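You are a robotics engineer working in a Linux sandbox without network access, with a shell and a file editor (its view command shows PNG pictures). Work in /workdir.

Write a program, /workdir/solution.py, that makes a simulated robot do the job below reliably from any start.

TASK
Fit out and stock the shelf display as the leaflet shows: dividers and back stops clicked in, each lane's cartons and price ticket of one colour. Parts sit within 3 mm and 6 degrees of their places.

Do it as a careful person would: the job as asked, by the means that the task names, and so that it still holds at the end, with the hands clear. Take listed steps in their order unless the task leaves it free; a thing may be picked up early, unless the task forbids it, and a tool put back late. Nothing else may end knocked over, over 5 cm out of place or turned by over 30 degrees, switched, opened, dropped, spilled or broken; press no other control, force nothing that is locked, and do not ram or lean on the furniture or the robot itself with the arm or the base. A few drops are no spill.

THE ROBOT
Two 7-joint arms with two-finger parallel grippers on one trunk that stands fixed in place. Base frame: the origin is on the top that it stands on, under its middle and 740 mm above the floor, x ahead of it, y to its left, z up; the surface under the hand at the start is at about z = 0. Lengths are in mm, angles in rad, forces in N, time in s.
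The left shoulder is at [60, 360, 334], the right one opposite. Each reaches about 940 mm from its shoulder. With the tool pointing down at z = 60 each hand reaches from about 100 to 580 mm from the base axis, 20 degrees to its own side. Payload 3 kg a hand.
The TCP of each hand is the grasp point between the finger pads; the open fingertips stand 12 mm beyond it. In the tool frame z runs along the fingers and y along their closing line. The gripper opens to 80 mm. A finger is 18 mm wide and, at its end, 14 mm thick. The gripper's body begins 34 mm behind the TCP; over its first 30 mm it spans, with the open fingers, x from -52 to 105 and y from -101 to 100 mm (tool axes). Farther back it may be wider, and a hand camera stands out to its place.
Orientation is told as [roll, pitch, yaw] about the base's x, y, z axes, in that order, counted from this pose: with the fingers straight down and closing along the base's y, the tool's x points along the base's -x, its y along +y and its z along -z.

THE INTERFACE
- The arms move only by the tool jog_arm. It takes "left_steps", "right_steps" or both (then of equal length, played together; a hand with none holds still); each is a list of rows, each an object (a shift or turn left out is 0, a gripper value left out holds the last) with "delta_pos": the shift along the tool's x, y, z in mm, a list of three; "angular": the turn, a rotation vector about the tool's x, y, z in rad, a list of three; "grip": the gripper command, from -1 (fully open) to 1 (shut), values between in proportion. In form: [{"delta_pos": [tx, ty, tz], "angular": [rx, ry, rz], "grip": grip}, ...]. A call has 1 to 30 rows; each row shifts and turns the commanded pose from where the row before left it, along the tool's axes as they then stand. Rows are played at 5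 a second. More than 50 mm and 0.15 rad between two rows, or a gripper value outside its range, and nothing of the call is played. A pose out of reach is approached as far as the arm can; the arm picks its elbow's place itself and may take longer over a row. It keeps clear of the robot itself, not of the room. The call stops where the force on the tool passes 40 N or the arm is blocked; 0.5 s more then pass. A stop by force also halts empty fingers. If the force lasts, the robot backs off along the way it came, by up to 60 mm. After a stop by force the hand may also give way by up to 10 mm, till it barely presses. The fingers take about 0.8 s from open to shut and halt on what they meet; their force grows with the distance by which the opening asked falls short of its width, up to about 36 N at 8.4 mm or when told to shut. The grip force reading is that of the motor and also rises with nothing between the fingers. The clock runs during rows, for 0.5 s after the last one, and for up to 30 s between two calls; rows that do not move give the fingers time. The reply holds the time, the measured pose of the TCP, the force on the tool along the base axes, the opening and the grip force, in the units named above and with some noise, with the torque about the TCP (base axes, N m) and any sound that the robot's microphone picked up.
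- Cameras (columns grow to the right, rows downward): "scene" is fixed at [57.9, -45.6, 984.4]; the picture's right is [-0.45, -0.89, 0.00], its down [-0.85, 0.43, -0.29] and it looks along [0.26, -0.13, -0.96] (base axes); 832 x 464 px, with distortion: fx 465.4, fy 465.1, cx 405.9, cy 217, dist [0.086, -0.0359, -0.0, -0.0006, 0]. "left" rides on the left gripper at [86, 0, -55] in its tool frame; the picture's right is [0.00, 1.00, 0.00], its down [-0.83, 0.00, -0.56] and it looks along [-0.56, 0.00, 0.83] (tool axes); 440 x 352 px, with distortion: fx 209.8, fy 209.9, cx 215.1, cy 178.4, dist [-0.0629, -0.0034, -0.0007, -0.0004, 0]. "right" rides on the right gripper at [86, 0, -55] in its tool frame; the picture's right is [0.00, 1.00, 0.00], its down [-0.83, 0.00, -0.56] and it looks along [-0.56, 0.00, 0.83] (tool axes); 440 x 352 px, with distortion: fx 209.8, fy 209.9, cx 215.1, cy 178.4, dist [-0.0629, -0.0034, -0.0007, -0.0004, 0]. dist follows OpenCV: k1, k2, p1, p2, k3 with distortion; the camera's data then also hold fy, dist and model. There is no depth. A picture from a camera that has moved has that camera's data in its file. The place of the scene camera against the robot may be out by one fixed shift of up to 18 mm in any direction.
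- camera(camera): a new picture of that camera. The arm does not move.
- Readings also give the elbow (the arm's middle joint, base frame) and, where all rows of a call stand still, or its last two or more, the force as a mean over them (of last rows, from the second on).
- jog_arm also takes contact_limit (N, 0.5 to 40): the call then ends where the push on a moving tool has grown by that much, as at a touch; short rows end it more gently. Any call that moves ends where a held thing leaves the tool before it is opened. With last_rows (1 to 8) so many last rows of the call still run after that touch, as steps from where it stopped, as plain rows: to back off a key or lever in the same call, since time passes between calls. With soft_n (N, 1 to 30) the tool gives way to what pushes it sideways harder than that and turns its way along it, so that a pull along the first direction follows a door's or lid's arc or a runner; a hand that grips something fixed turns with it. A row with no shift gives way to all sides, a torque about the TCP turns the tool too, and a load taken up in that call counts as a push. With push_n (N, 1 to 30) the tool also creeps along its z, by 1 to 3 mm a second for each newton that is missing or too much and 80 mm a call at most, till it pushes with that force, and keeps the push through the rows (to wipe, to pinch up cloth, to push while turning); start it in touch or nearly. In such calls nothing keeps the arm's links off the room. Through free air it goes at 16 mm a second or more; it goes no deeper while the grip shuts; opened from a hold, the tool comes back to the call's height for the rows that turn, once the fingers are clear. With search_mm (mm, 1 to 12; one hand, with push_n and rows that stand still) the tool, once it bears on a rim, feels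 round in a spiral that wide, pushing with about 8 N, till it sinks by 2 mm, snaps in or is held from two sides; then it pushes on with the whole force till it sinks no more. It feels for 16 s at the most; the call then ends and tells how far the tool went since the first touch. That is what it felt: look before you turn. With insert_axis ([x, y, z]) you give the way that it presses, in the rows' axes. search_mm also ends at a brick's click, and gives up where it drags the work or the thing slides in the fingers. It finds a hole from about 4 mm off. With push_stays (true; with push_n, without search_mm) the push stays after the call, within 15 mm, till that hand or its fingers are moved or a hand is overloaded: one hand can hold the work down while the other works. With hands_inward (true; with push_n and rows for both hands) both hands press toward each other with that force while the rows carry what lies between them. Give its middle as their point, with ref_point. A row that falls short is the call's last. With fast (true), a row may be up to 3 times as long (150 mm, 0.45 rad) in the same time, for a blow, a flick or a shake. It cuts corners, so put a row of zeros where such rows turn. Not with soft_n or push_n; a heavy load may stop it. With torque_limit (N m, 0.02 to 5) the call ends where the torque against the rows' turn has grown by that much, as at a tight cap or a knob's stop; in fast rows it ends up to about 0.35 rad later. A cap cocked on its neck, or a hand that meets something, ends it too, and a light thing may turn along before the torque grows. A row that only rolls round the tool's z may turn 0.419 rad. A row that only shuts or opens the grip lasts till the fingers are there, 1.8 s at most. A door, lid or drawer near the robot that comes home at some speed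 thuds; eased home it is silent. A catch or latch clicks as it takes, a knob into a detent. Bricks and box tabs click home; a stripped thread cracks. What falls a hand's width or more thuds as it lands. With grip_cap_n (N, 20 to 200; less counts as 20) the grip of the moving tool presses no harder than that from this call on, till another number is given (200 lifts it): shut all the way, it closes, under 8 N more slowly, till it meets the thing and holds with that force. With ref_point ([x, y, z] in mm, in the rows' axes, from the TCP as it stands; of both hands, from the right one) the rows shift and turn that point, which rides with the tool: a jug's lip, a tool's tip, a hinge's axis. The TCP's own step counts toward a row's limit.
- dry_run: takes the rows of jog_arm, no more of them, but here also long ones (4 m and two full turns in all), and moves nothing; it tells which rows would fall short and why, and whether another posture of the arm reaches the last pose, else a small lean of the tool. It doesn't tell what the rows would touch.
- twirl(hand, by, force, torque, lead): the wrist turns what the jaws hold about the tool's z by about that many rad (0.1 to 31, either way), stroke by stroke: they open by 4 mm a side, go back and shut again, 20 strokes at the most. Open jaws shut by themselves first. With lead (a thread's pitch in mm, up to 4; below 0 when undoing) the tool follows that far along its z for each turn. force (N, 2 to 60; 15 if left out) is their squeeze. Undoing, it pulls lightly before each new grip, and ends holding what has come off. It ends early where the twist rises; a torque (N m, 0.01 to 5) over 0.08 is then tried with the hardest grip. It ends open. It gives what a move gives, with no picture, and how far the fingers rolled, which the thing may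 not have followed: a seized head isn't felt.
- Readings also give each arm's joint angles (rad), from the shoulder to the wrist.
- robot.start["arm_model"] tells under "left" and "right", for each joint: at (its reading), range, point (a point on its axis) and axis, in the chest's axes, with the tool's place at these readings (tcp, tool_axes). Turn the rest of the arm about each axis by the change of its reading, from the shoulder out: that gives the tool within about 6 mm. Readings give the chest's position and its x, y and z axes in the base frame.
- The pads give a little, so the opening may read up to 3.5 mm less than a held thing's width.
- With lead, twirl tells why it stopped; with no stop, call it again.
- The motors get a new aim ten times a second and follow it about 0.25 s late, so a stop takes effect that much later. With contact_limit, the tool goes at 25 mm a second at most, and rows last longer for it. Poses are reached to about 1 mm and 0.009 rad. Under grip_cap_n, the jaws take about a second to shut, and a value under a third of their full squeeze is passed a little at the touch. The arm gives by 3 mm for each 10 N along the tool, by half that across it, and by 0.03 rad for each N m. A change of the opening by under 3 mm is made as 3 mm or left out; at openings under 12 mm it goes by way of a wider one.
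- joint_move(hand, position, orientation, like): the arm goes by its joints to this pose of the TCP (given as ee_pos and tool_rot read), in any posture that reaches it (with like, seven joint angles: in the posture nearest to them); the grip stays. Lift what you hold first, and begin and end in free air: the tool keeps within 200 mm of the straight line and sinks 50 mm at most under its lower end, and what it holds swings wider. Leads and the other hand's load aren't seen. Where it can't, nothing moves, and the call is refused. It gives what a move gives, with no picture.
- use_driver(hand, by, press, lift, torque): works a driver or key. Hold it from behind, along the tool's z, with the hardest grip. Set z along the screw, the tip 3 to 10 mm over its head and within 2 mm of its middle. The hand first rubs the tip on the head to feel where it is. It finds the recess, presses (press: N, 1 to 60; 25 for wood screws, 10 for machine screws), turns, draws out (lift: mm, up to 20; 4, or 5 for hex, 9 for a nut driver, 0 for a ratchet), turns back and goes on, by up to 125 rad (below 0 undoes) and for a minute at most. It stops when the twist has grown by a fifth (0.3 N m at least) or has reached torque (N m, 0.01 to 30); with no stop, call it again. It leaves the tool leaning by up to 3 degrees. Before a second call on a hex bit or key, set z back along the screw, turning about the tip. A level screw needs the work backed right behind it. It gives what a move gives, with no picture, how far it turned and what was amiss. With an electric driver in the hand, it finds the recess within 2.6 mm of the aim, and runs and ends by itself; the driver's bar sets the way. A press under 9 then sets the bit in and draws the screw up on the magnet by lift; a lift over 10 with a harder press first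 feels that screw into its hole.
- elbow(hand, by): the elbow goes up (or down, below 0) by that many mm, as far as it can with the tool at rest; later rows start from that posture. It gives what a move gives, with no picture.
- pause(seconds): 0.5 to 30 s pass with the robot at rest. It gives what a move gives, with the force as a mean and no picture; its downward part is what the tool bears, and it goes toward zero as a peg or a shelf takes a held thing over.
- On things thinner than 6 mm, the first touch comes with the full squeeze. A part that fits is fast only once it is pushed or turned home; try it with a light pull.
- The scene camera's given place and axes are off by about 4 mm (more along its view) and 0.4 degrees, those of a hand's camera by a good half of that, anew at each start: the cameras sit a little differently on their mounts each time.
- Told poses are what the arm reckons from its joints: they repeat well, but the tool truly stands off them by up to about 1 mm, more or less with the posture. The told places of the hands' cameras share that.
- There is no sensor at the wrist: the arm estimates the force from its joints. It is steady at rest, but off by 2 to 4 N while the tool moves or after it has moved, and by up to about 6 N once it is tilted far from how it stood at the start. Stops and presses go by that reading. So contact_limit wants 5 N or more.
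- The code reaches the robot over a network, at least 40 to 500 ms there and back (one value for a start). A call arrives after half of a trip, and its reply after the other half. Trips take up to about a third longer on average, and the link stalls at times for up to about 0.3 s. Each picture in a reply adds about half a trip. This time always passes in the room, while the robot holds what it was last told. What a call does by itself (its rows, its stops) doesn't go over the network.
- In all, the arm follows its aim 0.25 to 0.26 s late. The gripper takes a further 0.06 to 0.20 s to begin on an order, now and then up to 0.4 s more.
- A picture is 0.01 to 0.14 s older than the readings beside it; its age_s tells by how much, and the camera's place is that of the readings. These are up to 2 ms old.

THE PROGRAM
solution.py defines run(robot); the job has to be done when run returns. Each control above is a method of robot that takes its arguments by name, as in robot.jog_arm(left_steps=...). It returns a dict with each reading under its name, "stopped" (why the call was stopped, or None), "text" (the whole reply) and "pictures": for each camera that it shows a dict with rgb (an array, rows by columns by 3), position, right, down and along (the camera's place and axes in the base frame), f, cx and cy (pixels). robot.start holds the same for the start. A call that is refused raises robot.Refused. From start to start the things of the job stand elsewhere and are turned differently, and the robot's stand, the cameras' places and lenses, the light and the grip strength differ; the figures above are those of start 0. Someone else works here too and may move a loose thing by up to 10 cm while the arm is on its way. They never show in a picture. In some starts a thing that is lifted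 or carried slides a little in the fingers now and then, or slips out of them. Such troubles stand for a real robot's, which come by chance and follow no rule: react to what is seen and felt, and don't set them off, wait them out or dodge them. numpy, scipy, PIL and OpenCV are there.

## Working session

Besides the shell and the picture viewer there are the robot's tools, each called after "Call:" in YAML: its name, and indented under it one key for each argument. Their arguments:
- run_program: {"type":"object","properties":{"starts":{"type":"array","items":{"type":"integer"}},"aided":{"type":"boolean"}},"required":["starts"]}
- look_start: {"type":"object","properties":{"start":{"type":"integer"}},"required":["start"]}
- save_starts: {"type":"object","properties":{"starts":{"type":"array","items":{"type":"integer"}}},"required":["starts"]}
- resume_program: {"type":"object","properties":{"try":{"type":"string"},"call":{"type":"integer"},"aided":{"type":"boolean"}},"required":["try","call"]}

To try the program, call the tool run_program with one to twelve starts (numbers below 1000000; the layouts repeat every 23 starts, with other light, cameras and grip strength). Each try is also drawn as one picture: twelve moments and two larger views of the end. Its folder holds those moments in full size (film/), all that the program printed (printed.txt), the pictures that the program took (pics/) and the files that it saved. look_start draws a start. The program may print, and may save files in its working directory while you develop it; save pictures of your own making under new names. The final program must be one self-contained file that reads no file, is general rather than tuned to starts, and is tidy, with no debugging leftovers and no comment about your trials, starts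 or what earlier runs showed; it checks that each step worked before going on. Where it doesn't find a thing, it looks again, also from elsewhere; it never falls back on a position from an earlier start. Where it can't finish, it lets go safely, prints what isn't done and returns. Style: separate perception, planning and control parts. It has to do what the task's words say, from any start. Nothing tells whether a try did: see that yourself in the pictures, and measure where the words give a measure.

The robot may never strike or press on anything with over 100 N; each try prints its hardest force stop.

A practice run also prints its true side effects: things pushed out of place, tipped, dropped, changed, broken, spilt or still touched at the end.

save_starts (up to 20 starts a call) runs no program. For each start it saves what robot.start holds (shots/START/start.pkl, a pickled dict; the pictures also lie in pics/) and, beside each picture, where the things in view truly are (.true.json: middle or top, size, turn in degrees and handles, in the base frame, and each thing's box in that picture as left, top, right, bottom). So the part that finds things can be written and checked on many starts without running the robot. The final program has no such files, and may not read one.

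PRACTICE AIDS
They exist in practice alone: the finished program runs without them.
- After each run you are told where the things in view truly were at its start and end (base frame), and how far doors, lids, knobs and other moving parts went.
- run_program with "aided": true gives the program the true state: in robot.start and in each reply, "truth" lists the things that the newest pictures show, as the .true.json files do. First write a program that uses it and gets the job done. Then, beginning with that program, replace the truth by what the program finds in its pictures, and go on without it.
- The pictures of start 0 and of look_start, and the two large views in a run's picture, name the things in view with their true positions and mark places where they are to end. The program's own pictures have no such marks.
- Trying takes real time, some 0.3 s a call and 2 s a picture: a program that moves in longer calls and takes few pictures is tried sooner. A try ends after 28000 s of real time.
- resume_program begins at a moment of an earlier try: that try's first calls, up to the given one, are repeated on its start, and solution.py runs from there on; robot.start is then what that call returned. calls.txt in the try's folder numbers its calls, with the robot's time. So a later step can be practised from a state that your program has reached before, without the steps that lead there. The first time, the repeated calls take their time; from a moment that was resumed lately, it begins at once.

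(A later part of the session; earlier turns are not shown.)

Call:
run_program:
  starts: [1,2,4,7,9,12]
  aided: true

```text
start 1: the program ran to its end; ended at 2 s after 2 calls; force stops 0; side effects: none; picture: runs/013_start1/film.png
truly, at the start (base frame, mm): display base middle [350.0, -154.0, 14.0], turned 178.0 degrees; front fence middle [242.0, -364.0, 27.0], turned -102.0 degrees; price ticket middle [180.0, -428.0, 23.0], turned -102.0 degrees; descaler carton middle [466.0, -528.0, 40.0], turned 89.0 degrees; descaler carton middle [469.0, -419.0, 40.0], turned -93.0 degrees; front fence middle [227.0, -438.0, 27.0], turned -102.0 degrees; price ticket middle [165.0, -502.0, 23.0], turned -102.0 degrees; drain cleaner carton middle [384.0, -327.0, 40.0], turned -78.0 degrees; drain cleaner carton middle [401.0, -476.0, 40.0], turned -140.0 degrees; front fence middle [212.0, -511.0, 27.0], turned -102.0 degrees; price ticket middle [194.0, -355.0, 23.0], turned -102.0 degrees; cistern block carton middle [405.0, -402.0, 40.0], turned -90.0 degrees; cistern block carton middle [449.0, -301.0, 40.0], turned -85.0 degrees; display header middle [445.0, 100.0, 71.0], turned -93.0 degrees; lane divider middle [294.0, 178.0, 33.0], turned -93.0 degrees; lane divider middle [291.0, 132.0, 33.0], turned -93.0 degrees
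truly, at the end (base frame, mm): display base middle [350.0, -154.0, 14.0], turned 178.0 degrees; front fence middle [242.0, -364.0, 27.0], turned -102.0 degrees; price ticket middle [180.0, -428.0, 23.0], turned -102.0 degrees; descaler carton middle [466.0, -528.0, 40.0], turned 89.0 degrees; descaler carton middle [469.0, -419.0, 40.0], turned -93.0 degrees; front fence middle [227.0, -438.0, 27.0], turned -102.0 degrees; price ticket middle [165.0, -502.0, 23.0], turned -102.0 degrees; drain cleaner carton middle [384.0, -327.0, 40.0], turned -78.0 degrees; drain cleaner carton middle [401.0, -476.0, 40.0], turned -140.0 degrees; front fence middle [212.0, -511.0, 27.0], turned -102.0 degrees; price ticket middle [194.0, -355.0, 23.0], turned -102.0 degrees; cistern block carton middle [405.0, -402.0, 40.0], turned -90.0 degrees; cistern block carton middle [449.0, -301.0, 40.0], turned -85.0 degrees; display header middle [445.0, 100.0, 71.0], turned -93.0 degrees; lane divider middle [294.0, 178.0, 33.0], turned -93.0 degrees; lane divider middle [291.0, 132.0, 33.0], turned -93.0 degrees
740.0 -692.0 ['base', 'rack', 'tray', 'back stop', 'carton']
Traceback (most recent call last):
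  File "solution.py", line 1447, in run
    try: _run(rec)
         ~~~~^^^^^
  File "solution.py", line 1420, in run
    arms.look_round(place.base[:3,3],280,np.array([0,1,2,-1])*np.pi/2,[h])
                    ~~~~~~~~~~^^^^^^
TypeError: 'NoneType' object is not subscriptable

real 4 cpu 2 sim 2 calls 2 pics 2

start 2: the program ran to its end; ended at 2 s after 2 calls; force stops 0; side effects: none; picture: runs/013_start2/film.png
truly, at the start (base frame, mm): display base middle [305.0, -140.0, 14.0], turned -90.0 degrees; front fence middle [258.0, -311.0, 27.0], turned -92.0 degrees; price ticket middle [207.0, -384.0, 23.0], turned -92.0 degrees; descaler carton middle [191.0, -566.0, 40.0], turned 161.0 degrees; descaler carton middle [551.0, -387.0, 40.0], turned -96.0 degrees; front fence middle [255.0, -386.0, 27.0], turned -92.0 degrees; price ticket middle [204.0, -459.0, 23.0], turned -92.0 degrees; drain cleaner carton middle [103.0, -233.0, 40.0], turned 90.0 degrees; drain cleaner carton middle [538.0, -499.0, 40.0], turned -13.0 degrees; front fence middle [252.0, -461.0, 27.0], turned -92.0 degrees; price ticket middle [210.0, -310.0, 23.0], turned -92.0 degrees; cistern block carton middle [404.0, -384.0, 40.0], turned -172.0 degrees; cistern block carton middle [441.0, -315.0, 40.0], turned 176.0 degrees; display header middle [386.0, 161.0, 71.0], turned -87.0 degrees; lane divider middle [228.0, 222.0, 33.0], turned -87.0 degrees; lane divider middle [230.0, 176.0, 33.0], turned -87.0 degrees
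truly, at the end (base frame, mm): display base middle [305.0, -140.0, 14.0], turned -90.0 degrees; front fence middle [258.0, -311.0, 27.0], turned -92.0 degrees; price ticket middle [207.0, -384.0, 23.0], turned -92.0 degrees; descaler carton middle [191.0, -566.0, 40.0], turned 161.0 degrees; descaler carton middle [551.0, -387.0, 40.0], turned -96.0 degrees; front fence middle [255.0, -386.0, 27.0], turned -92.0 degrees; price ticket middle [204.0, -459.0, 23.0], turned -92.0 degrees; drain cleaner carton middle [103.0, -233.0, 40.0], turned 90.0 degrees; drain cleaner carton middle [538.0, -499.0, 40.0], turned -13.0 degrees; front fence middle [252.0, -461.0, 27.0], turned -92.0 degrees; price ticket middle [210.0, -310.0, 23.0], turned -92.0 degrees; cistern block carton middle [404.0, -384.0, 40.0], turned -172.0 degrees; cistern block carton middle [441.0, -315.0, 40.0], turned 176.0 degrees; display header middle [386.0, 161.0, 71.0], turned -87.0 degrees; lane divider middle [228.0, 222.0, 33.0], turned -87.0 degrees; lane divider middle [230.0, 176.0, 33.0], turned -87.0 degrees
746.341466283809 -648.0 ['base', 'rack', 'tray', 'back stop', 'back stop', 'back stop', 'carton', 'carton', 'carton', 'carton']
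Traceback (most recent call last):
  File "solution.py", line 1447, in run
    try: _run(rec)
         ~~~~^^^^^
  File "solution.py", line 1420, in run
    arms.look_round(place.base[:3,3],280,np.array([0,1,2,-1])*np.pi/2,[h])
                    ~~~~~~~~~~^^^^^^
TypeError: 'NoneType' object is not subscriptable

real 3 cpu 1 sim 2 calls 2 pics 2

start 4: the program ran to its end; ended at 3 s after 2 calls; force stops 0; side effects: none; picture: runs/013_start4/film.png
truly, at the start (base frame, mm): display base middle [357.0, -345.0, 14.0], turned 13.0 degrees; front fence middle [193.0, -533.0, 27.0], turned -103.0 degrees; price ticket middle [129.0, -595.0, 23.0], turned -103.0 degrees; descaler carton middle [403.0, -752.0, 40.0], turned -125.0 degrees; descaler carton middle [538.0, -618.0, 40.0], turned -121.0 degrees; front fence middle [176.0, -606.0, 27.0], turned -103.0 degrees; price ticket middle [112.0, -668.0, 23.0], turned -103.0 degrees; drain cleaner carton middle [407.0, -516.0, 40.0], turned -83.0 degrees; drain cleaner carton middle [346.0, -673.0, 40.0], turned 77.0 degrees; front fence middle [159.0, -679.0, 27.0], turned -103.0 degrees; price ticket middle [146.0, -522.0, 23.0], turned -103.0 degrees; cistern block carton middle [413.0, -648.0, 40.0], turned -101.0 degrees; cistern block carton middle [495.0, -536.0, 40.0], turned -79.0 degrees; display header middle [446.0, -40.0, 71.0], turned -86.0 degrees; lane divider middle [286.0, 17.0, 33.0], turned -86.0 degrees; lane divider middle [290.0, -29.0, 33.0], turned -86.0 degrees
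truly, at the end (base frame, mm): display base middle [357.0, -345.0, 14.0], turned 13.0 degrees; front fence middle [193.0, -533.0, 27.0], turned -103.0 degrees; price ticket middle [129.0, -595.0, 23.0], turned -103.0 degrees; descaler carton middle [403.0, -752.0, 40.0], turned -125.0 degrees; descaler carton middle [538.0, -618.0, 40.0], turned -121.0 degrees; front fence middle [176.0, -606.0, 27.0], turned -103.0 degrees; price ticket middle [112.0, -668.0, 23.0], turned -103.0 degrees; drain cleaner carton middle [407.0, -516.0, 40.0], turned -83.0 degrees; drain cleaner carton middle [346.0, -673.0, 40.0], turned 77.0 degrees; front fence middle [159.0, -679.0, 27.0], turned -103.0 degrees; price ticket middle [146.0, -522.0, 23.0], turned -103.0 degrees; cistern block carton middle [413.0, -648.0, 40.0], turned -101.0 degrees; cistern block carton middle [495.0, -536.0, 40.0], turned -79.0 degrees; display header middle [446.0, -40.0, 71.0], turned -86.0 degrees; lane divider middle [286.0, 17.0, 33.0], turned -86.0 degrees; lane divider middle [290.0, -29.0, 33.0], turned -86.0 degrees
740.0 -892.0 ['leaflet', 'rack', 'carton', 'carton']
Traceback (most recent call last):
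  File "solution.py", line 1447, in run
    try: _run(rec)
         ~~~~^^^^^
  File "solution.py", line 1421, in run
    TAG[0]='rack'; arms.look_round(apply(place.rack,(0,30,30)),280,[yaw_of(place.rack)+.6,yaw_of(place.rack)+.6+np.pi])
                                   ~~~~~^^^^^^^^^^^^^^^^^^^^^^
  File "solution.py", line 67, in apply
    return np.asarray(points, float) @ a[:3, :3].T + a[:3, 3]
                                       ~^^^^^^^^
TypeError: 'NoneType' object is not subscriptable

real 5 cpu 2 sim 3 calls 2 pics 2

start 7: the program ran to its end; ended at 1 s after 1 calls; force stops 0; side effects: none; picture: runs/013_start7/film.png
truly, at the start (base frame, mm): display base middle [305.0, -140.0, 14.0], turned -90.0 degrees; front fence middle [250.0, -332.0, 27.0], turned -89.0 degrees; price ticket middle [204.0, -408.0, 23.0], turned -89.0 degrees; descaler carton middle [446.0, -533.0, 40.0], turned 143.0 degrees; descaler carton middle [506.0, -326.0, 40.0], turned 177.0 degrees; front fence middle [252.0, -407.0, 27.0], turned -89.0 degrees; price ticket middle [206.0, -483.0, 23.0], turned -89.0 degrees; drain cleaner carton middle [139.0, -162.0, 40.0], turned -104.0 degrees; drain cleaner carton middle [459.0, -457.0, 40.0], turned 71.0 degrees; front fence middle [254.0, -482.0, 27.0], turned -89.0 degrees; price ticket middle [202.0, -333.0, 23.0], turned -89.0 degrees; cistern block carton middle [393.0, -348.0, 40.0], turned 99.0 degrees; cistern block carton middle [477.0, -262.0, 40.0], turned 110.0 degrees; display header middle [381.0, 165.0, 71.0], turned -82.0 degrees; lane divider middle [218.0, 213.0, 33.0], turned -82.0 degrees; lane divider middle [224.0, 168.0, 33.0], turned -82.0 degrees
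truly, at the end (base frame, mm): display base middle [305.0, -140.0, 14.0], turned -90.0 degrees; front fence middle [250.0, -332.0, 27.0], turned -89.0 degrees; price ticket middle [204.0, -408.0, 23.0], turned -89.0 degrees; descaler carton middle [446.0, -533.0, 40.0], turned 143.0 degrees; descaler carton middle [506.0, -326.0, 40.0], turned 177.0 degrees; front fence middle [252.0, -407.0, 27.0], turned -89.0 degrees; price ticket middle [206.0, -483.0, 23.0], turned -89.0 degrees; drain cleaner carton middle [139.0, -162.0, 40.0], turned -104.0 degrees; drain cleaner carton middle [459.0, -457.0, 40.0], turned 71.0 degrees; front fence middle [254.0, -482.0, 27.0], turned -89.0 degrees; price ticket middle [202.0, -333.0, 23.0], turned -89.0 degrees; cistern block carton middle [393.0, -348.0, 40.0], turned 99.0 degrees; cistern block carton middle [477.0, -262.0, 40.0], turned 110.0 degrees; display header middle [381.0, 165.0, 71.0], turned -82.0 degrees; lane divider middle [218.0, 213.0, 33.0], turned -82.0 degrees; lane divider middle [224.0, 168.0, 33.0], turned -82.0 degrees
740.0 -688.0 ['leaflet', 'rack', 'back stop', 'carton']
Traceback (most recent call last):
  File "solution.py", line 1447, in run
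    try: _run(rec)
         ~~~~^^^^^
  File "solution.py", line 1421, in run
    TAG[0]='rack'; arms.look_round(apply(place.rack,(0,30,30)),280,[yaw_of(place.rack)+.6,yaw_of(place.rack)+.6+np.pi])
                                   ~~~~~^^^^^^^^^^^^^^^^^^^^^^
  File "solution.py", line 67, in apply
    return np.asarray(points, float) @ a[:3, :3].T + a[:3, 3]
                                       ~^^^^^^^^
TypeError: 'NoneType' object is not subscriptable

real 5 cpu 3 sim 1 calls 1 pics 2

start 9: the program ran to its end; ended at 3 s after 2 calls; force stops 0; side effects: none; picture: runs/013_start9/film.png
truly, at the start (base frame, mm): display base middle [305.0, -340.0, 14.0], turned -90.0 degrees; front fence middle [156.0, -530.0, 27.0], turned -77.0 degrees; price ticket middle [127.0, -614.0, 23.0], turned -77.0 degrees; descaler carton middle [418.0, -787.0, 40.0], turned -89.0 degrees; descaler carton middle [551.0, -569.0, 40.0], turned -103.0 degrees; front fence middle [173.0, -603.0, 27.0], turned -77.0 degrees; price ticket middle [144.0, -687.0, 23.0], turned -77.0 degrees; drain cleaner carton middle [342.0, -534.0, 40.0], turned -152.0 degrees; drain cleaner carton middle [569.0, -745.0, 40.0], turned -147.0 degrees; front fence middle [191.0, -676.0, 27.0], turned -77.0 degrees; price ticket middle [109.0, -541.0, 23.0], turned -77.0 degrees; cistern block carton middle [482.0, -607.0, 40.0], turned -94.0 degrees; cistern block carton middle [471.0, -514.0, 40.0], turned -145.0 degrees; display header middle [393.0, -43.0, 71.0], turned -90.0 degrees; lane divider middle [238.0, 27.0, 33.0], turned -90.0 degrees; lane divider middle [238.0, -19.0, 33.0], turned -90.0 degrees
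truly, at the end (base frame, mm): display base middle [305.0, -340.0, 14.0], turned -90.0 degrees; front fence middle [156.0, -530.0, 27.0], turned -77.0 degrees; price ticket middle [127.0, -614.0, 23.0], turned -77.0 degrees; descaler carton middle [418.0, -787.0, 40.0], turned -89.0 degrees; descaler carton middle [551.0, -569.0, 40.0], turned -103.0 degrees; front fence middle [173.0, -603.0, 27.0], turned -77.0 degrees; price ticket middle [144.0, -687.0, 23.0], turned -77.0 degrees; drain cleaner carton middle [342.0, -534.0, 40.0], turned -152.0 degrees; drain cleaner carton middle [569.0, -745.0, 40.0], turned -147.0 degrees; front fence middle [191.0, -676.0, 27.0], turned -77.0 degrees; price ticket middle [109.0, -541.0, 23.0], turned -77.0 degrees; cistern block carton middle [482.0, -607.0, 40.0], turned -94.0 degrees; cistern block carton middle [471.0, -514.0, 40.0], turned -145.0 degrees; display header middle [393.0, -43.0, 71.0], turned -90.0 degrees; lane divider middle [238.0, 27.0, 33.0], turned -90.0 degrees; lane divider middle [238.0, -19.0, 33.0], turned -90.0 degrees
724.0 -892.0 ['rack', 'carton']
Traceback (most recent call last):
  File "solution.py", line 1447, in run
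    try: _run(rec)
         ~~~~^^^^^
  File "solution.py", line 1421, in run
    TAG[0]='rack'; arms.look_round(apply(place.rack,(0,30,30)),280,[yaw_of(place.rack)+.6,yaw_of(place.rack)+.6+np.pi])
                                   ~~~~~^^^^^^^^^^^^^^^^^^^^^^
  File "solution.py", line 67, in apply
    return np.asarray(points, float) @ a[:3, :3].T + a[:3, 3]
                                       ~^^^^^^^^
TypeError: 'NoneType' object is not subscriptable

real 4 cpu 3 sim 3 calls 2 pics 2

start 12: the program ran to its end; ended at 2 s after 1 calls; force stops 0; side effects: none; picture: runs/013_start12/film.png
truly, at the start (base frame, mm): display base middle [368.0, -45.0, 14.0], turned 78.0 degrees; front fence middle [263.0, -227.0, 27.0], turned -90.0 degrees; price ticket middle [215.0, -302.0, 23.0], turned -90.0 degrees; descaler carton middle [149.0, -443.0, 40.0], turned -49.0 degrees; descaler carton middle [574.0, -279.0, 40.0], turned -77.0 degrees; front fence middle [263.0, -302.0, 27.0], turned -90.0 degrees; price ticket middle [215.0, -377.0, 23.0], turned -90.0 degrees; drain cleaner carton middle [152.0, -82.0, 40.0], turned 5.0 degrees; drain cleaner carton middle [380.0, -461.0, 40.0], turned 39.0 degrees; front fence middle [263.0, -377.0, 27.0], turned -90.0 degrees; price ticket middle [215.0, -227.0, 23.0], turned -90.0 degrees; cistern block carton middle [409.0, -370.0, 40.0], turned 101.0 degrees; cistern block carton middle [464.0, -219.0, 40.0], turned -36.0 degrees; display header middle [453.0, 219.0, 71.0], turned -100.0 degrees; lane divider middle [312.0, 314.0, 33.0], turned -100.0 degrees; lane divider middle [304.0, 269.0, 33.0], turned -100.0 degrees
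truly, at the end (base frame, mm): display base middle [368.0, -45.0, 14.0], turned 78.0 degrees; front fence middle [263.0, -227.0, 27.0], turned -90.0 degrees; price ticket middle [215.0, -302.0, 23.0], turned -90.0 degrees; descaler carton middle [149.0, -443.0, 40.0], turned -49.0 degrees; descaler carton middle [574.0, -279.0, 40.0], turned -77.0 degrees; front fence middle [263.0, -302.0, 27.0], turned -90.0 degrees; price ticket middle [215.0, -377.0, 23.0], turned -90.0 degrees; drain cleaner carton middle [152.0, -82.0, 40.0], turned 5.0 degrees; drain cleaner carton middle [380.0, -461.0, 40.0], turned 39.0 degrees; front fence middle [263.0, -377.0, 27.0], turned -90.0 degrees; price ticket middle [215.0, -227.0, 23.0], turned -90.0 degrees; cistern block carton middle [409.0, -370.0, 40.0], turned 101.0 degrees; cistern block carton middle [464.0, -219.0, 40.0], turned -36.0 degrees; display header middle [453.0, 219.0, 71.0], turned -100.0 degrees; lane divider middle [312.0, 314.0, 33.0], turned -100.0 degrees; lane divider middle [304.0, 269.0, 33.0], turned -100.0 degrees
746.421842375622 -588.0 ['base', 'rack', 'tray', 'back stop', 'back stop', 'back stop', 'carton', 'carton', 'carton', 'carton', 'carton', 'carton']
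Traceback (most recent call last):
  File "solution.py", line 1447, in run
    try: _run(rec)
         ~~~~^^^^^
  File "solution.py", line 1420, in run
    arms.look_round(place.base[:3,3],280,np.array([0,1,2,-1])*np.pi/2,[h])
                    ~~~~~~~~~~^^^^^^
TypeError: 'NoneType' object is not subscriptable

real 4 cpu 1 sim 2 calls 1 pics 2
```

```bash
cd /workdir; cat > /tmp/b.py <<'E'
exec(open('/workdir/dev/load.py').read())
g=rigof(start(1)); W=Workplace(); W.ahead=740; W.right=-692; A=Arms(g,W)
for h,y in (('left',258),('right',-250)):
  for x,hd in ((250,0),(540,np.pi)):
    T=camera_pose((x,y,410),hd,.35)@inverse(g.mount[h]); sp=A.space(h,True,other=PARKED)
    Q=postures(h,T); print(h,x,T[:3,3],len(Q),sp.clearance(Q).max(),sp.clearance(Q,True).max(),sp.rated_postures([T],margin=15)[1][:1])
E
python3 /tmp/b.py
```

```text
left 250 [319.51 258.32 337.8 ] 49 6.0 6.0 []
left 540 [470.49 257.68 337.8 ] 35 6.0 6.0 []
right 250 [ 318.95 -249.64  336.09] 48 6.0 6.0 []
right 540 [ 471.05 -250.36  336.09] 35 6.0 6.0 []
```

```bash
cd /workdir; python3 - <<'E'
p='/workdir/src/e_workplace.py'; s=open(p).read()
a=s.index('    def room('); b=s.index('    def things(')
s=s[:a]+'''    def room(self, over_parts=False):
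        """Bench, walls and leaflet; what is not known is taken to be full up to the tallest thing's height."""
        known = all(thing is not None for thing in (self.leaflet, self.base, self.rack))
        left = self.left() if known else -2500
        boxes = Boxes.spanning((BENCH_FRONT, 1500, -2500, 2500, -100, TALLEST_PART if over_parts or not known else 0),
                               (self.ahead, 1500, -2500, 2500, 0, 2000), (-1000, 1500, -2500, self.right, 0, 2000),
                               (170, 400, left, 2500, 0, 75), (400, 1500, left, 2500, 0, TALLEST))
        return boxes + LEAFLET_BOXES.at(self.leaflet) if known else boxes

'''+s[b:]
open(p,'w').write(s)
E
cat > dev/mock.py <<'E'
class Mock:
    """kinematics only; pictures are the start's with the moved camera"""
    class Refused(Exception): pass
    def __init__(s,n):
        s.start=start(n); s.q={h:np.array(s.start[h+'_joint angles']) for h in HANDS}; s.gap={h:80. for h in HANDS}; s.t=0; s.calls=0
        s.mount=Rig(s).told_mount; s.aim={h:tool_pose(h,s.q[h]) for h in HANDS}; s.trail=[]
    def reply(s):
        r={'t':s.t,'stopped':None,'text':''}; s.calls+=1
        for h in HANDS:
            T=tool_pose(h,s.q[h]); r.update({h+'_ee_pos':T[:3,3],h+'_tool_rot':Rotation.from_matrix(T[:3,:3]@TOOL_DOWN).as_euler('xyz'),h+'_joint angles':s.q[h].copy(),h+'_finger_gap':s.gap[h],h+'_force':np.zeros(3)})
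        return r
    def joint_move(s,hand,position,orientation,like):
        s.t+=1+np.abs(like-s.q[hand]).max()/.75; s.q[hand]=np.array(like); s.aim[hand]=tool_pose(hand,s.q[hand]); return s.reply()
    def jog_arm(s,left_steps=None,right_steps=None,**k):
        for h,rows in (('left',left_steps),('right',right_steps)):
            for r in rows or []:
                s.aim[h]=s.aim[h]@pose(r.get('delta_pos',(0,0,0)),rot_of(r.get('angular',(0,0,0)))); s.q[h],ok=follow(h,s.q[h],s.aim[h]); s.t+=.2
                if not ok or limit_margin(s.q[h])<0: print('  mock: row fell short',h,s.q[h])
                if 'grip' in r: s.gap[h]=40*(1-r['grip'])
        s.t+=.5; return s.reply()
    def camera(s,camera):
        C=tool_pose(camera,s.q[camera])@s.mount[camera]; s.trail.append((camera,C))
        return {'pictures':{camera:{**s.start['pictures'][camera],'position':C[:3,3],'right':C[:3,0],'down':C[:3,1],'along':C[:3,2]}}}
E
cat > /tmp/b.py <<'E'
exec(open('/workdir/dev/load.py').read()); exec(open('/workdir/dev/mock.py').read())
for n in range(23):
    m=Mock(n); rig=Rig(m); place=Workplace(); arms=Arms(rig,place); t=time.time()
    views=[rig.view(h,m.start['pictures'][h]) for h in HANDS]; place.note_walls(views)
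    for h in HANDS: arms.rise(h,TALLEST+50)
    V=arms.sweep(place.right+np.linspace(950,190,4)); print(n,round(place.ahead),place.right,len(V),''.join(v.hand[0] for v in V),round(m.t),m.calls,round(time.time()-t,1),end=' | ' if n%2==0 else '\n')
E
python3 /tmp/b.py
```

```text
0 736 -692.0 8 llllrrrr 34 16 0.2 | 1 744 -696.0 8 llllrrrr 35 18 0.1
2 746 -652.0 8 llllrrrr 34 16 0.1 | 3 740 -592.0 8 llllrrrr 32 14 0.1
4 756 -900.0 8 llrrrrrr 38 19 0.2 | 5 744 -692.0 8 llllrrrr 35 16 0.1
6 744 -700.0 8 llllrrrr 33 16 0.1 | 7 740 -692.0 8 llllrrrr 34 16 0.1
8 744 -796.0 8 llrrrrrr 31 15 0.1 | 9 724 -892.0 8 llrrrrrr 40 21 0.2
10 736 -796.0 8 llrrrrrr 37 18 0.2 | 11 740 -692.0 8 llllrrrr 34 16 0.1
12 746 -588.0 8 llllrrrr 34 15 0.1 | 13 740 -696.0 8 llllrrrr 33 16 0.1
14 740 -592.0 8 llllrrrr 35 16 0.1 | 15 752 -900.0 8 llrrrrrr 36 19 0.2
16 740 -592.0 8 llllrrrr 33 15 0.1 | 17 744 -896.0 8 llrrrrrr 36 18 0.2
18 736 -640.0 8 llllrrrr 32 15 0.1 | 19 744 -696.0 8 llllrrrr 34 17 0.1
20 740 -996.0 8 llrrrrrr 42 22 0.2 | 21 740 -688.0 8 llllrrrr 34 17 0.1
22 746 -596.0 8 llllrrrr 34 15 0.1 | 
```

```bash
cd /workdir; cat src/*.py dev/survey1.py dev/hook.py > solution.py
```

```text
(no output)
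```

Call:
run_program:
  starts: [2,9]
  aided: true

```text
start 2: the program ran to its end; ended at 128 s after 68 calls; force stops 0; side effects: none; picture: runs/014_start2/film.png
truly, at the start (base frame, mm): display base middle [305.0, -140.0, 14.0], turned -90.0 degrees; front fence middle [258.0, -311.0, 27.0], turned -92.0 degrees; price ticket middle [207.0, -384.0, 23.0], turned -92.0 degrees; descaler carton middle [191.0, -566.0, 40.0], turned 161.0 degrees; descaler carton middle [551.0, -387.0, 40.0], turned -96.0 degrees; front fence middle [255.0, -386.0, 27.0], turned -92.0 degrees; price ticket middle [204.0, -459.0, 23.0], turned -92.0 degrees; drain cleaner carton middle [103.0, -233.0, 40.0], turned 90.0 degrees; drain cleaner carton middle [538.0, -499.0, 40.0], turned -13.0 degrees; front fence middle [252.0, -461.0, 27.0], turned -92.0 degrees; price ticket middle [210.0, -310.0, 23.0], turned -92.0 degrees; cistern block carton middle [404.0, -384.0, 40.0], turned -172.0 degrees; cistern block carton middle [441.0, -315.0, 40.0], turned 176.0 degrees; display header middle [386.0, 161.0, 71.0], turned -87.0 degrees; lane divider middle [228.0, 222.0, 33.0], turned -87.0 degrees; lane divider middle [230.0, 176.0, 33.0], turned -87.0 degrees
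truly, at the end (base frame, mm): display base middle [305.0, -140.0, 14.0], turned -90.0 degrees; front fence middle [258.0, -311.0, 27.0], turned -92.0 degrees; price ticket middle [207.0, -384.0, 23.0], turned -92.0 degrees; descaler carton middle [191.0, -566.0, 40.0], turned 161.0 degrees; descaler carton middle [551.0, -387.0, 40.0], turned -96.0 degrees; front fence middle [255.0, -386.0, 27.0], turned -92.0 degrees; price ticket middle [204.0, -459.0, 23.0], turned -92.0 degrees; drain cleaner carton middle [103.0, -233.0, 40.0], turned 90.0 degrees; front fence middle [252.0, -461.0, 27.0], turned -92.0 degrees; price ticket middle [210.0, -310.0, 23.0], turned -92.0 degrees; cistern block carton middle [404.0, -384.0, 40.0], turned -172.0 degrees; cistern block carton middle [441.0, -315.0, 40.0], turned 176.0 degrees; display header middle [386.0, 161.0, 71.0], turned -87.0 degrees; lane divider middle [230.0, 176.0, 33.0], turned -87.0 degrees; lane divider middle [233.0, 130.0, 33.0], turned -87.0 degrees; lane divider middle [235.0, 84.0, 33.0], turned -87.0 degrees
746.341466283809 -692.0 []
real 107 cpu 20 sim 128 calls 67 pics 22

start 9: the program ran to its end; ended at 104 s after 46 calls; force stops 0; side effects: none; picture: runs/014_start9/film.png
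truly, at the start (base frame, mm): display base middle [305.0, -340.0, 14.0], turned -90.0 degrees; front fence middle [156.0, -530.0, 27.0], turned -77.0 degrees; price ticket middle [127.0, -614.0, 23.0], turned -77.0 degrees; descaler carton middle [418.0, -787.0, 40.0], turned -89.0 degrees; descaler carton middle [551.0, -569.0, 40.0], turned -103.0 degrees; front fence middle [173.0, -603.0, 27.0], turned -77.0 degrees; price ticket middle [144.0, -687.0, 23.0], turned -77.0 degrees; drain cleaner carton middle [342.0, -534.0, 40.0], turned -152.0 degrees; drain cleaner carton middle [569.0, -745.0, 40.0], turned -147.0 degrees; front fence middle [191.0, -676.0, 27.0], turned -77.0 degrees; price ticket middle [109.0, -541.0, 23.0], turned -77.0 degrees; cistern block carton middle [482.0, -607.0, 40.0], turned -94.0 degrees; cistern block carton middle [471.0, -514.0, 40.0], turned -145.0 degrees; display header middle [393.0, -43.0, 71.0], turned -90.0 degrees; lane divider middle [238.0, 27.0, 33.0], turned -90.0 degrees; lane divider middle [238.0, -19.0, 33.0], turned -90.0 degrees
truly, at the end (base frame, mm): display base middle [305.0, -340.0, 14.0], turned -90.0 degrees; front fence middle [156.0, -530.0, 27.0], turned -77.0 degrees; price ticket middle [127.0, -614.0, 23.0], turned -77.0 degrees; descaler carton middle [418.0, -787.0, 40.0], turned -89.0 degrees; descaler carton middle [551.0, -569.0, 40.0], turned -103.0 degrees; front fence middle [173.0, -603.0, 27.0], turned -77.0 degrees; price ticket middle [144.0, -687.0, 23.0], turned -77.0 degrees; drain cleaner carton middle [342.0, -534.0, 40.0], turned -152.0 degrees; drain cleaner carton middle [569.0, -745.0, 40.0], turned -147.0 degrees; front fence middle [191.0, -676.0, 27.0], turned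 -77.0 degrees; price ticket middle [109.0, -541.0, 23.0], turned -77.0 degrees; cistern block carton middle [482.0, -607.0, 40.0], turned -94.0 degrees; cistern block carton middle [471.0, -514.0, 40.0], turned -145.0 degrees; display header middle [393.0, -43.0, 71.0], turned -90.0 degrees; lane divider middle [238.0, 27.0, 33.0], turned -90.0 degrees; lane divider middle [238.0, -19.0, 33.0], turned -90.0 degrees
732.0 -892.0 []
Traceback (most recent call last):
  File "solution.py", line 1445, in run
    try: _run(rec)
         ~~~~^^^^^
  File "solution.py", line 1418, in run
    arms.look_round(place.base[:3,3],280,np.array([0,1,2,-1])*np.pi/2,[h])
    ~~~~~~~~~~~~~~~^^^^^^^^^^^^^^^^^^^^^^^^^^^^^^^^^^^^^^^^^^^^^^^^^^^^^^^
  File "solution.py", line 1388, in look_round
    views = [self.look_from(hands, cameras_round(point, distance, heading)) for heading in headings]
             ~~~~~~~~~~~~~~^^^^^^^^^^^^^^^^^^^^^^^^^^^^^^^^^^^^^^^^^^^^^^^^
  File "solution.py", line 1381, in look_from
    self.go(space, joints[np.argmin(cost + effort)])
    ~~~~~~~^^^^^^^^^^^^^^^^^^^^^^^^^^^^^^^^^^^^^^^^^
  File "solution.py", line 1346, in go
    self._hop(space.hand, start + (goal - start) * (k + 1) / count)
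    ~~~~~~~~~^^^^^^^^^^^^^^^^^^^^^^^^^^^^^^^^^^^^^^^^^^^^^^^^^^^^^^
  File "solution.py", line 1353, in _hop
    self._hop(hand, joints, halvings - 1)
    ~~~~~~~~~^^^^^^^^^^^^^^^^^^^^^^^^^^^^
  File "solution.py", line 1352, in _hop
    self._hop(hand, (self.rig.joints(hand) + joints) / 2, halvings - 1)
    ~~~~~~~~~^^^^^^^^^^^^^^^^^^^^^^^^^^^^^^^^^^^^^^^^^^^^^^^^^^^^^^^^^^
  File "solution.py", line 1351, in _hop
    raise Setback(f"a move of the {hand} arm was refused")
<run_path>.Setback: a move of the right arm was refused

real 89 cpu 23 sim 103 calls 43 pics 12
```

```bash
ls -la --time-style=full-iso /workdir/runs/014*/log.pkl
```

```text
-rw-r--r-- 1 agent agent 84383 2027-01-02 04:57:06.854122533 +0000 /workdir/runs/014_start2/log.pkl
-rw-r--r-- 1 agent agent 61810 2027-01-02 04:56:47.382608706 +0000 /workdir/runs/014_start9/log.pkl
```

```bash
cd /workdir; tail -8 runs/014_start9/calls.txt | cut -c1-330; cat > /tmp/b.py <<'E'
exec(open('/workdir/dev/load.py').read())
for run in ((14,9),(14,2)):
    L=log(run); q={}; t=0
    for n,k,a,r in L:
        if k=='joint_move':
            h=a['hand']; Q=np.array(r[h+'_joint angles']); like=np.array(a['like'])
            if h in q and (run[1]==9 and n>28 or np.abs(Q-like).max()>.03): print(n,h,Q,'err',np.abs(Q-like).max().round(3),'dq',np.abs(Q-q[h]).max().round(2),'dt',round(r['t']-t,1),np.round(r[h+'_ee_pos']))
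        q={h:np.array(r[h+'_joint angles']) for h in HANDS}; t=r['t']
g,V=viewsof((14,2))
save([draw(v,sc=1,text=f'{i} {v.hand} {v.tag}') for i,v in enumerate(V)][10:],4)
E
python3 /tmp/b.py
```

```text
36 88.4 s joint_move
37 90.2 s joint_move
38 92.0 s joint_move
39 94.0 s joint_move
40 96.7 s joint_move
41 99.0 s joint_move
42 100.8 s joint_move
43 103.2 s joint_move
4 right [-1.01 -0.98 -0.14  2.13 -0.21  1.65 -1.3 ] err 0.435 dq 0.26 dt 2.2 [ 107. -620.  644.]
29 right [ 0.81 -0.72 -0.64  2.76 -0.52  1.04 -0.93] err 0.033 dq 1.56 dt 25.8 [ 401. -309.  280.]
30 right [ 0.87 -0.95 -0.95  2.96 -0.69  1.26  0.63] err 0.054 dq 1.56 dt 3.1 [ 300. -342.  200.]
32 right [ 0.62 -0.94 -1.17  2.94 -0.82  1.03 -1.63] err 0.032 dq 2.27 dt 4.6 [ 333. -423.  180.]
35 right [ 0.14 -0.73 -0.57  2.77 -0.89  1.15 -1.8 ] err 0.019 dq 0.53 dt 2.5 [ 348. -566.  294.]
36 right [-0.27 -0.49 -0.08  2.61 -1.04  1.22 -1.96] err 0.007 dq 0.49 dt 1.9 [ 375. -621.  365.]
37 right [-0.71 -0.24  0.44  2.45 -1.18  1.27 -2.12] err 0.006 dq 0.51 dt 1.8 [ 439. -633.  363.]
38 right [-0.97  0.01  0.77  2.29 -1.31  1.33 -2.28] err 0.184 dq 0.33 dt 1.8 [ 513. -627.  330.]
39 right [-1.55  0.21  1.41  2.13 -1.42  1.34 -2.44] err 0.059 dq 0.64 dt 2.0 [ 577. -627.  363.]
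40 right [-2.02  0.51  1.98  1.98 -1.59  1.44 -2.6 ] err 0.006 dq 0.57 dt 2.7 [ 579. -673.  530.]
41 right [-2.02  0.86  1.94  2.3  -1.5   1.49 -2.46] err 0.023 dq 0.35 dt 2.3 [ 520. -624.  352.]
42 right [-2.01  1.23  1.9   2.63 -1.42  1.55 -2.31] err 0.03 dq 0.37 dt 1.8 [ 445. -492.  236.]
43 right [-2.    1.4   1.88  2.79 -1.37  1.58 -2.24] err 0.03 dq 0.17 dt 2.4 [ 397. -415.  207.]
12 left [ 0.74 -0.19 -0.05  2.32 -0.22  0.83 -2.32] err 0.044 dq 3.0 dt 5.1 [470.  47. 340.]
22 right [ 0.1  -0.54 -0.34  2.63 -0.17  0.78 -3.25] err 0.034 dq 3.06 dt 5.0 [ 470. -458.  338.]
29 right [-0.1  -0.74  0.91  2.93  0.7   0.89 -1.42] err 0.058 dq 1.7 dt 3.2 [ 303. -179.  196.]
31 right [-0.05 -0.48  0.82  2.84  0.52  0.68 -2.84] err 0.068 dq 1.42 dt 2.8 [ 343. -141.  196.]
40 left [ 0.61  0.2   0.56  2.23 -0.1   0.77  1.24] err 0.035 dq 0.42 dt 2.1 [ 265. -139.  198.]
51 left [-0.01 -1.06  0.95  2.81  0.7   1.38 -0.79] err 0.056 dq 0.39 dt 1.4 [230. 134. 256.]
52 left [-0.17 -1.46  1.06  2.98  1.02  1.56 -0.94] err 0.08 dq 0.4 dt 1.4 [237. 186. 228.]
54 left [ 0.18 -1.    0.7   2.96  0.64  1.14 -2.18] err 0.052 dq 1.24 dt 2.5 [251. 158. 254.]
55 left [ 0.46 -0.6   0.4   2.91  0.33  0.78 -3.49] err 0.038 dq 1.31 dt 2.6 [284. 123. 228.]
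60 left [ 0.48  0.75  0.99  1.1  -0.77  1.1  -0.27] err 0.049 dq 0.8 dt 1.9 [ 452. -339.  452.]
61 left [ 0.73  1.2   1.11  1.09 -0.99  1.42  0.66] err 0.066 dq 0.92 dt 2.1 [ 254. -369.  173.]
64 left [ 0.84  1.08  1.19  0.81 -0.94  1.7   0.57] err 0.031 dq 0.27 dt 1.3 [ 256. -368.  324.]
65 left [ 0.9   1.22  1.33  0.67 -1.18  1.66 -2.61] err 0.149 dq 3.18 dt 5.0 [ 272. -400.  303.]
66 left [ 0.75  1.37  1.33  0.96 -1.3   1.46 -2.48] err 0.087 dq 0.29 dt 1.2 [ 272. -399.  174.]
```

View /tmp/v.png

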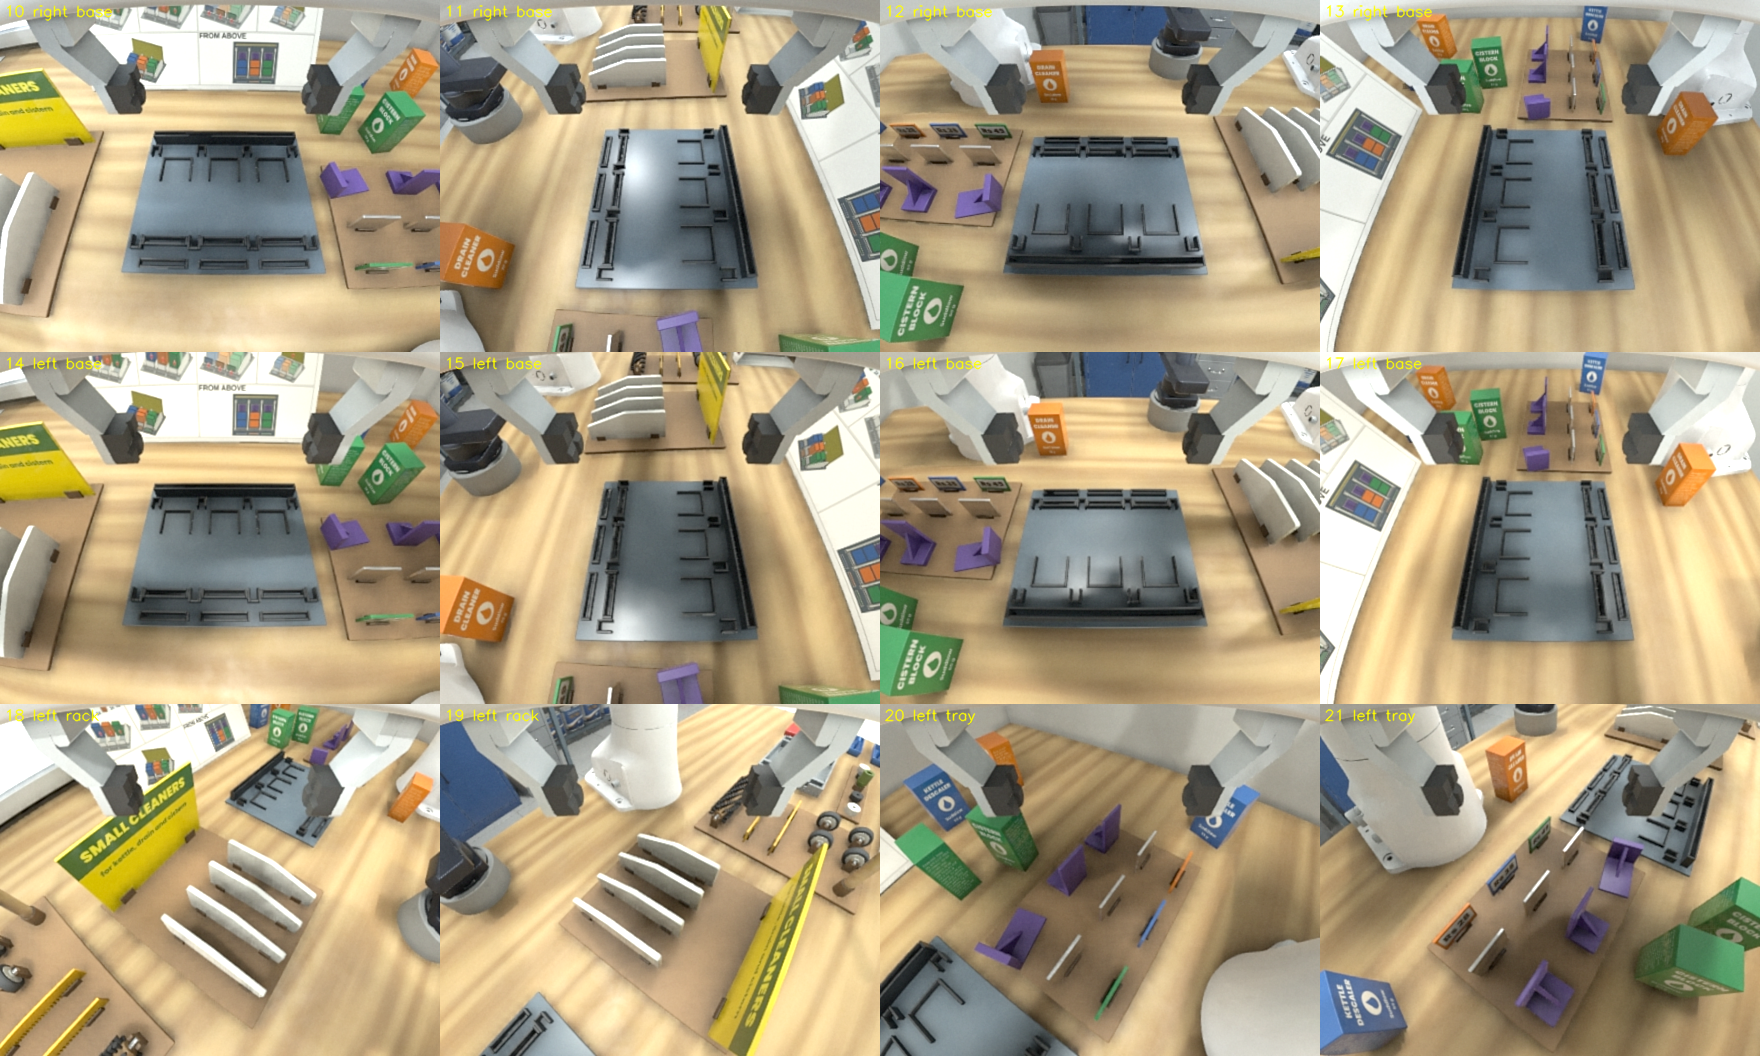

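```bash
cd /workdir; cat > /tmp/b.py <<'E'
exec(open('/workdir/dev/load.py').read())
g,V=viewsof((14,2)); W=Workplace(); W.note_walls(V[:10]); print(W.read_survey(V[:10]))
print([(p.name,P(p.pose)) for p in W.parts if p.kind in(STOP,CARTON)])
def show(t,M): print(t,*[D(inverse(g.told_mount[h])@M[h]) for h in HANDS])
show('pads',g.mount)
show('survey',calibrate(V[:10],g.mount,W.marks(),W.things()))
show('all',calibrate(V,g.mount,W.marks(),W.things()))
M=calibrate(V,g.mount,W.marks(),W.things(),pads=0); show('all nopads',M)
for v in V: v.mount_at(M[v.hand])
M=calibrate(V,M,W.marks(),W.things(),pads=0); show('all nopads',M)
for v in V: v.mount_at(M[v.hand])
for v in V[10:18]:
    f=fit(BASE_EDGES,BASE_BOXES,W.base,[v],(3,3,.02)); f2=fit(BASE_EDGES,BASE_BOXES,W.base,[v],(3,3,.02,3),LEVEL_MOVES); print(v.hand,D(f.pose),round(f.match,2),D(f2.pose))
f=fit(BASE_EDGES,BASE_BOXES,W.base,V[10:18],(3,3,.02,3),LEVEL_MOVES); print(D(f.pose),f.match)
for p in W.parts:
    f=fit(p.edges,p.kind.boxes,p.pose,V[10:],(3,3,.05,3),LEVEL_MOVES,W.things([p])); print(p.name,P(p.pose),P(f.pose),round(f.match,2)); p.pose=f.pose
pickle.dump((M,),open('/tmp/m.pkl','wb'))
def boxedges(B):
    return Edges.joined(Edges.prism([(-h[1],-h[2]),(h[1],-h[2]),(h[1],h[2]),(-h[1],h[2])],h[0],'dark',3).at(pose(m,a)) for m,h,a in zip(B.middle,B.half,B.axes))
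ims=[]
for i,cr in ((18,(110,400,40,290)),(20,(100,390,30,280)),(21,(70,360,0,250)),(19,(80,370,20,270))):
    v=V[i]; ims.append(draw(v,[Traces(v,p.edges.at(p.pose),W.things()) for p in W.parts]+[Traces(v,boxedges(h.boxes().at(w)),W.things()) for h,w in W.holders()],sc=3,crop=cr))
save(ims,2)
E
python3 /tmp/b.py
```

```text
[]
[('back stop', array([ 319.3, -385.7,    8. ,  -92.5,    0. ])), ('back stop', array([ 313. , -273.7,   24. ,   12.1,   90. ])), ('back stop', array([ 318.7, -459.9,    8. ,  -94.9,    0. ])), ('blue carton', array([ 551.7, -386.7,    0. ,   84.2,    0. ])), ('blue carton', array([ 193.1, -562.6,    0. ,  165.3,    0. ])), ('orange carton', array([ 539.4, -498. ,    0. ,  169.7,    0. ])), ('orange carton', array([ 103.6, -232.6,    0. ,   92.8,    0. ])), ('green carton', array([ 441.2, -314.3,    0. ,  175.5,    0. ])), ('green carton', array([ 402.7, -383.2,    0. ,    8.8,    0. ]))]
pads [-0.73 -1.23  2.73  0.02 -0.09 -0.16] [-0.3  -2.19  1.7  -0.01 -0.09 -0.1 ]
survey [-0.81 -1.72  2.89 -0.28 -0.02 -0.09] [-0.94 -2.97  1.96 -0.47  0.18 -0.23]
all [-0.76 -1.74  2.73 -0.31  0.01 -0.08] [-0.96 -3.    1.94 -0.5   0.2  -0.23]
all nopads [-0.08  0.02  0.81 -0.05 -0.06 -0.08] [-0.06 -1.    0.28 -0.23  0.07 -0.25]
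all nopads [-0.06  0.06  0.8  -0.04 -0.07 -0.08] [-0.08 -1.    0.29 -0.23  0.08 -0.25]
right [ 305.09 -139.13    0.      0.      0.    -89.95] 0.77 [ 304.86 -139.1     0.64    0.      0.    -89.96]
right [ 304.94 -138.32    0.      0.      0.    -89.99] 0.79 [ 304.94 -138.26   -0.2     0.      0.    -89.99]
right [ 304.6  -139.27    0.     -0.     -0.    -90.04] 0.64 [ 305.51 -139.33    1.58    0.      0.    -89.94]
right [ 304.84 -139.81    0.     -0.     -0.    -90.05] 0.82 [ 304.86 -139.86   -0.07   -0.     -0.    -90.06]
left [ 305.01 -140.22    0.      0.      0.    -89.92] 0.75 [ 304.73 -140.17    0.81    0.      0.    -89.93]
left [ 305.08 -139.2     0.     -0.     -0.    -90.15] 0.75 [ 305.05 -139.09   -0.25   -0.     -0.    -90.16]
left [ 304.98 -139.88    0.     -0.     -0.    -90.09] 0.64 [ 305.45 -139.93    1.4    -0.     -0.    -90.  ]
left [ 305.17 -140.8     0.      0.      0.    -89.99] 0.8 [ 305.16 -140.57    0.42    0.      0.    -89.98]
[ 304.97 -139.64    0.54   -0.     -0.    -90.01] 0.7353914596232414
divider [226.4 221.8   8.  -86.7   0. ] [227.7 222.    8.  -86.9   0. ] 0.78
divider [229.  175.9   8.  -86.7   0. ] [230.  176.2   8.2 -86.9   0. ] 0.82
divider [231.6 130.    8.  -86.7   0. ] [232.2 130.3   8.1 -86.9   0. ] 0.78
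divider [234.3  84.    8.  -86.7   0. ] [234.5  84.4   7.9 -87.    0. ] 0.69
header [385.1 161.7   8.  -86.7   0. ] [385.9 162.2   8.  -87.    0. ] 0.67
fence [ 256.4 -308.7    8.   -92.4    0. ] [ 257.7 -310.     7.6  -91.9    0. ] 0.53
fence [ 253.2 -383.7    8.   -92.4    0. ] [ 255.1 -384.6    7.8  -92.1    0. ] 0.52
fence [ 250.1 -458.6    8.   -92.4    0. ] [ 252.4 -459.2    8.   -92.1    0. ] 0.42
green ticket [ 208.4 -306.7    8.   -92.4    0. ] [ 210.  -309.     6.8  -91.9    0. ] 0.69
blue ticket [ 205.3 -381.7    8.   -92.4    0. ] [ 207.3 -383.9    8.3  -92.2    0. ] 0.67
orange ticket [ 202.2 -456.6    8.   -92.4    0. ] [ 204.4 -459.2    8.   -92.5    0. ] 0.57
back stop [ 319.3 -385.7    8.   -92.5    0. ] [ 318.5 -387.7    8.4  -92.6    0. ] 0.55
back stop [ 313.  -273.7   24.    12.1   90. ] [ 313.3 -275.    23.8   12.1   90. ] 0.56
back stop [ 318.7 -459.9    8.   -94.9    0. ] [ 315.6 -462.5    8.7  -93.3    0. ] 0.6
blue carton [ 551.7 -386.7    0.    84.2    0. ] [ 552.3 -386.8   -0.6   84.1    0. ] 0.69
blue carton [ 193.1 -562.6    0.   165.3    0. ] [ 191.2 -565.7   -0.   163.8    0. ] 0.74
orange carton [ 539.4 -498.     0.   169.7    0. ] [ 538.9 -498.    -0.8  167.7    0. ] 0.69
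orange carton [ 103.6 -232.6    0.    92.8    0. ] [ 103.2 -233.1   -0.5   89.6    0. ] 0.67
green carton [ 441.2 -314.3    0.   175.5    0. ] [ 441.4 -314.7   -0.2  176.3    0. ] 0.64
green carton [ 402.7 -383.2    0.     8.8    0. ] [ 404.  -383.4   -0.4    9.6    0. ] 0.71
```

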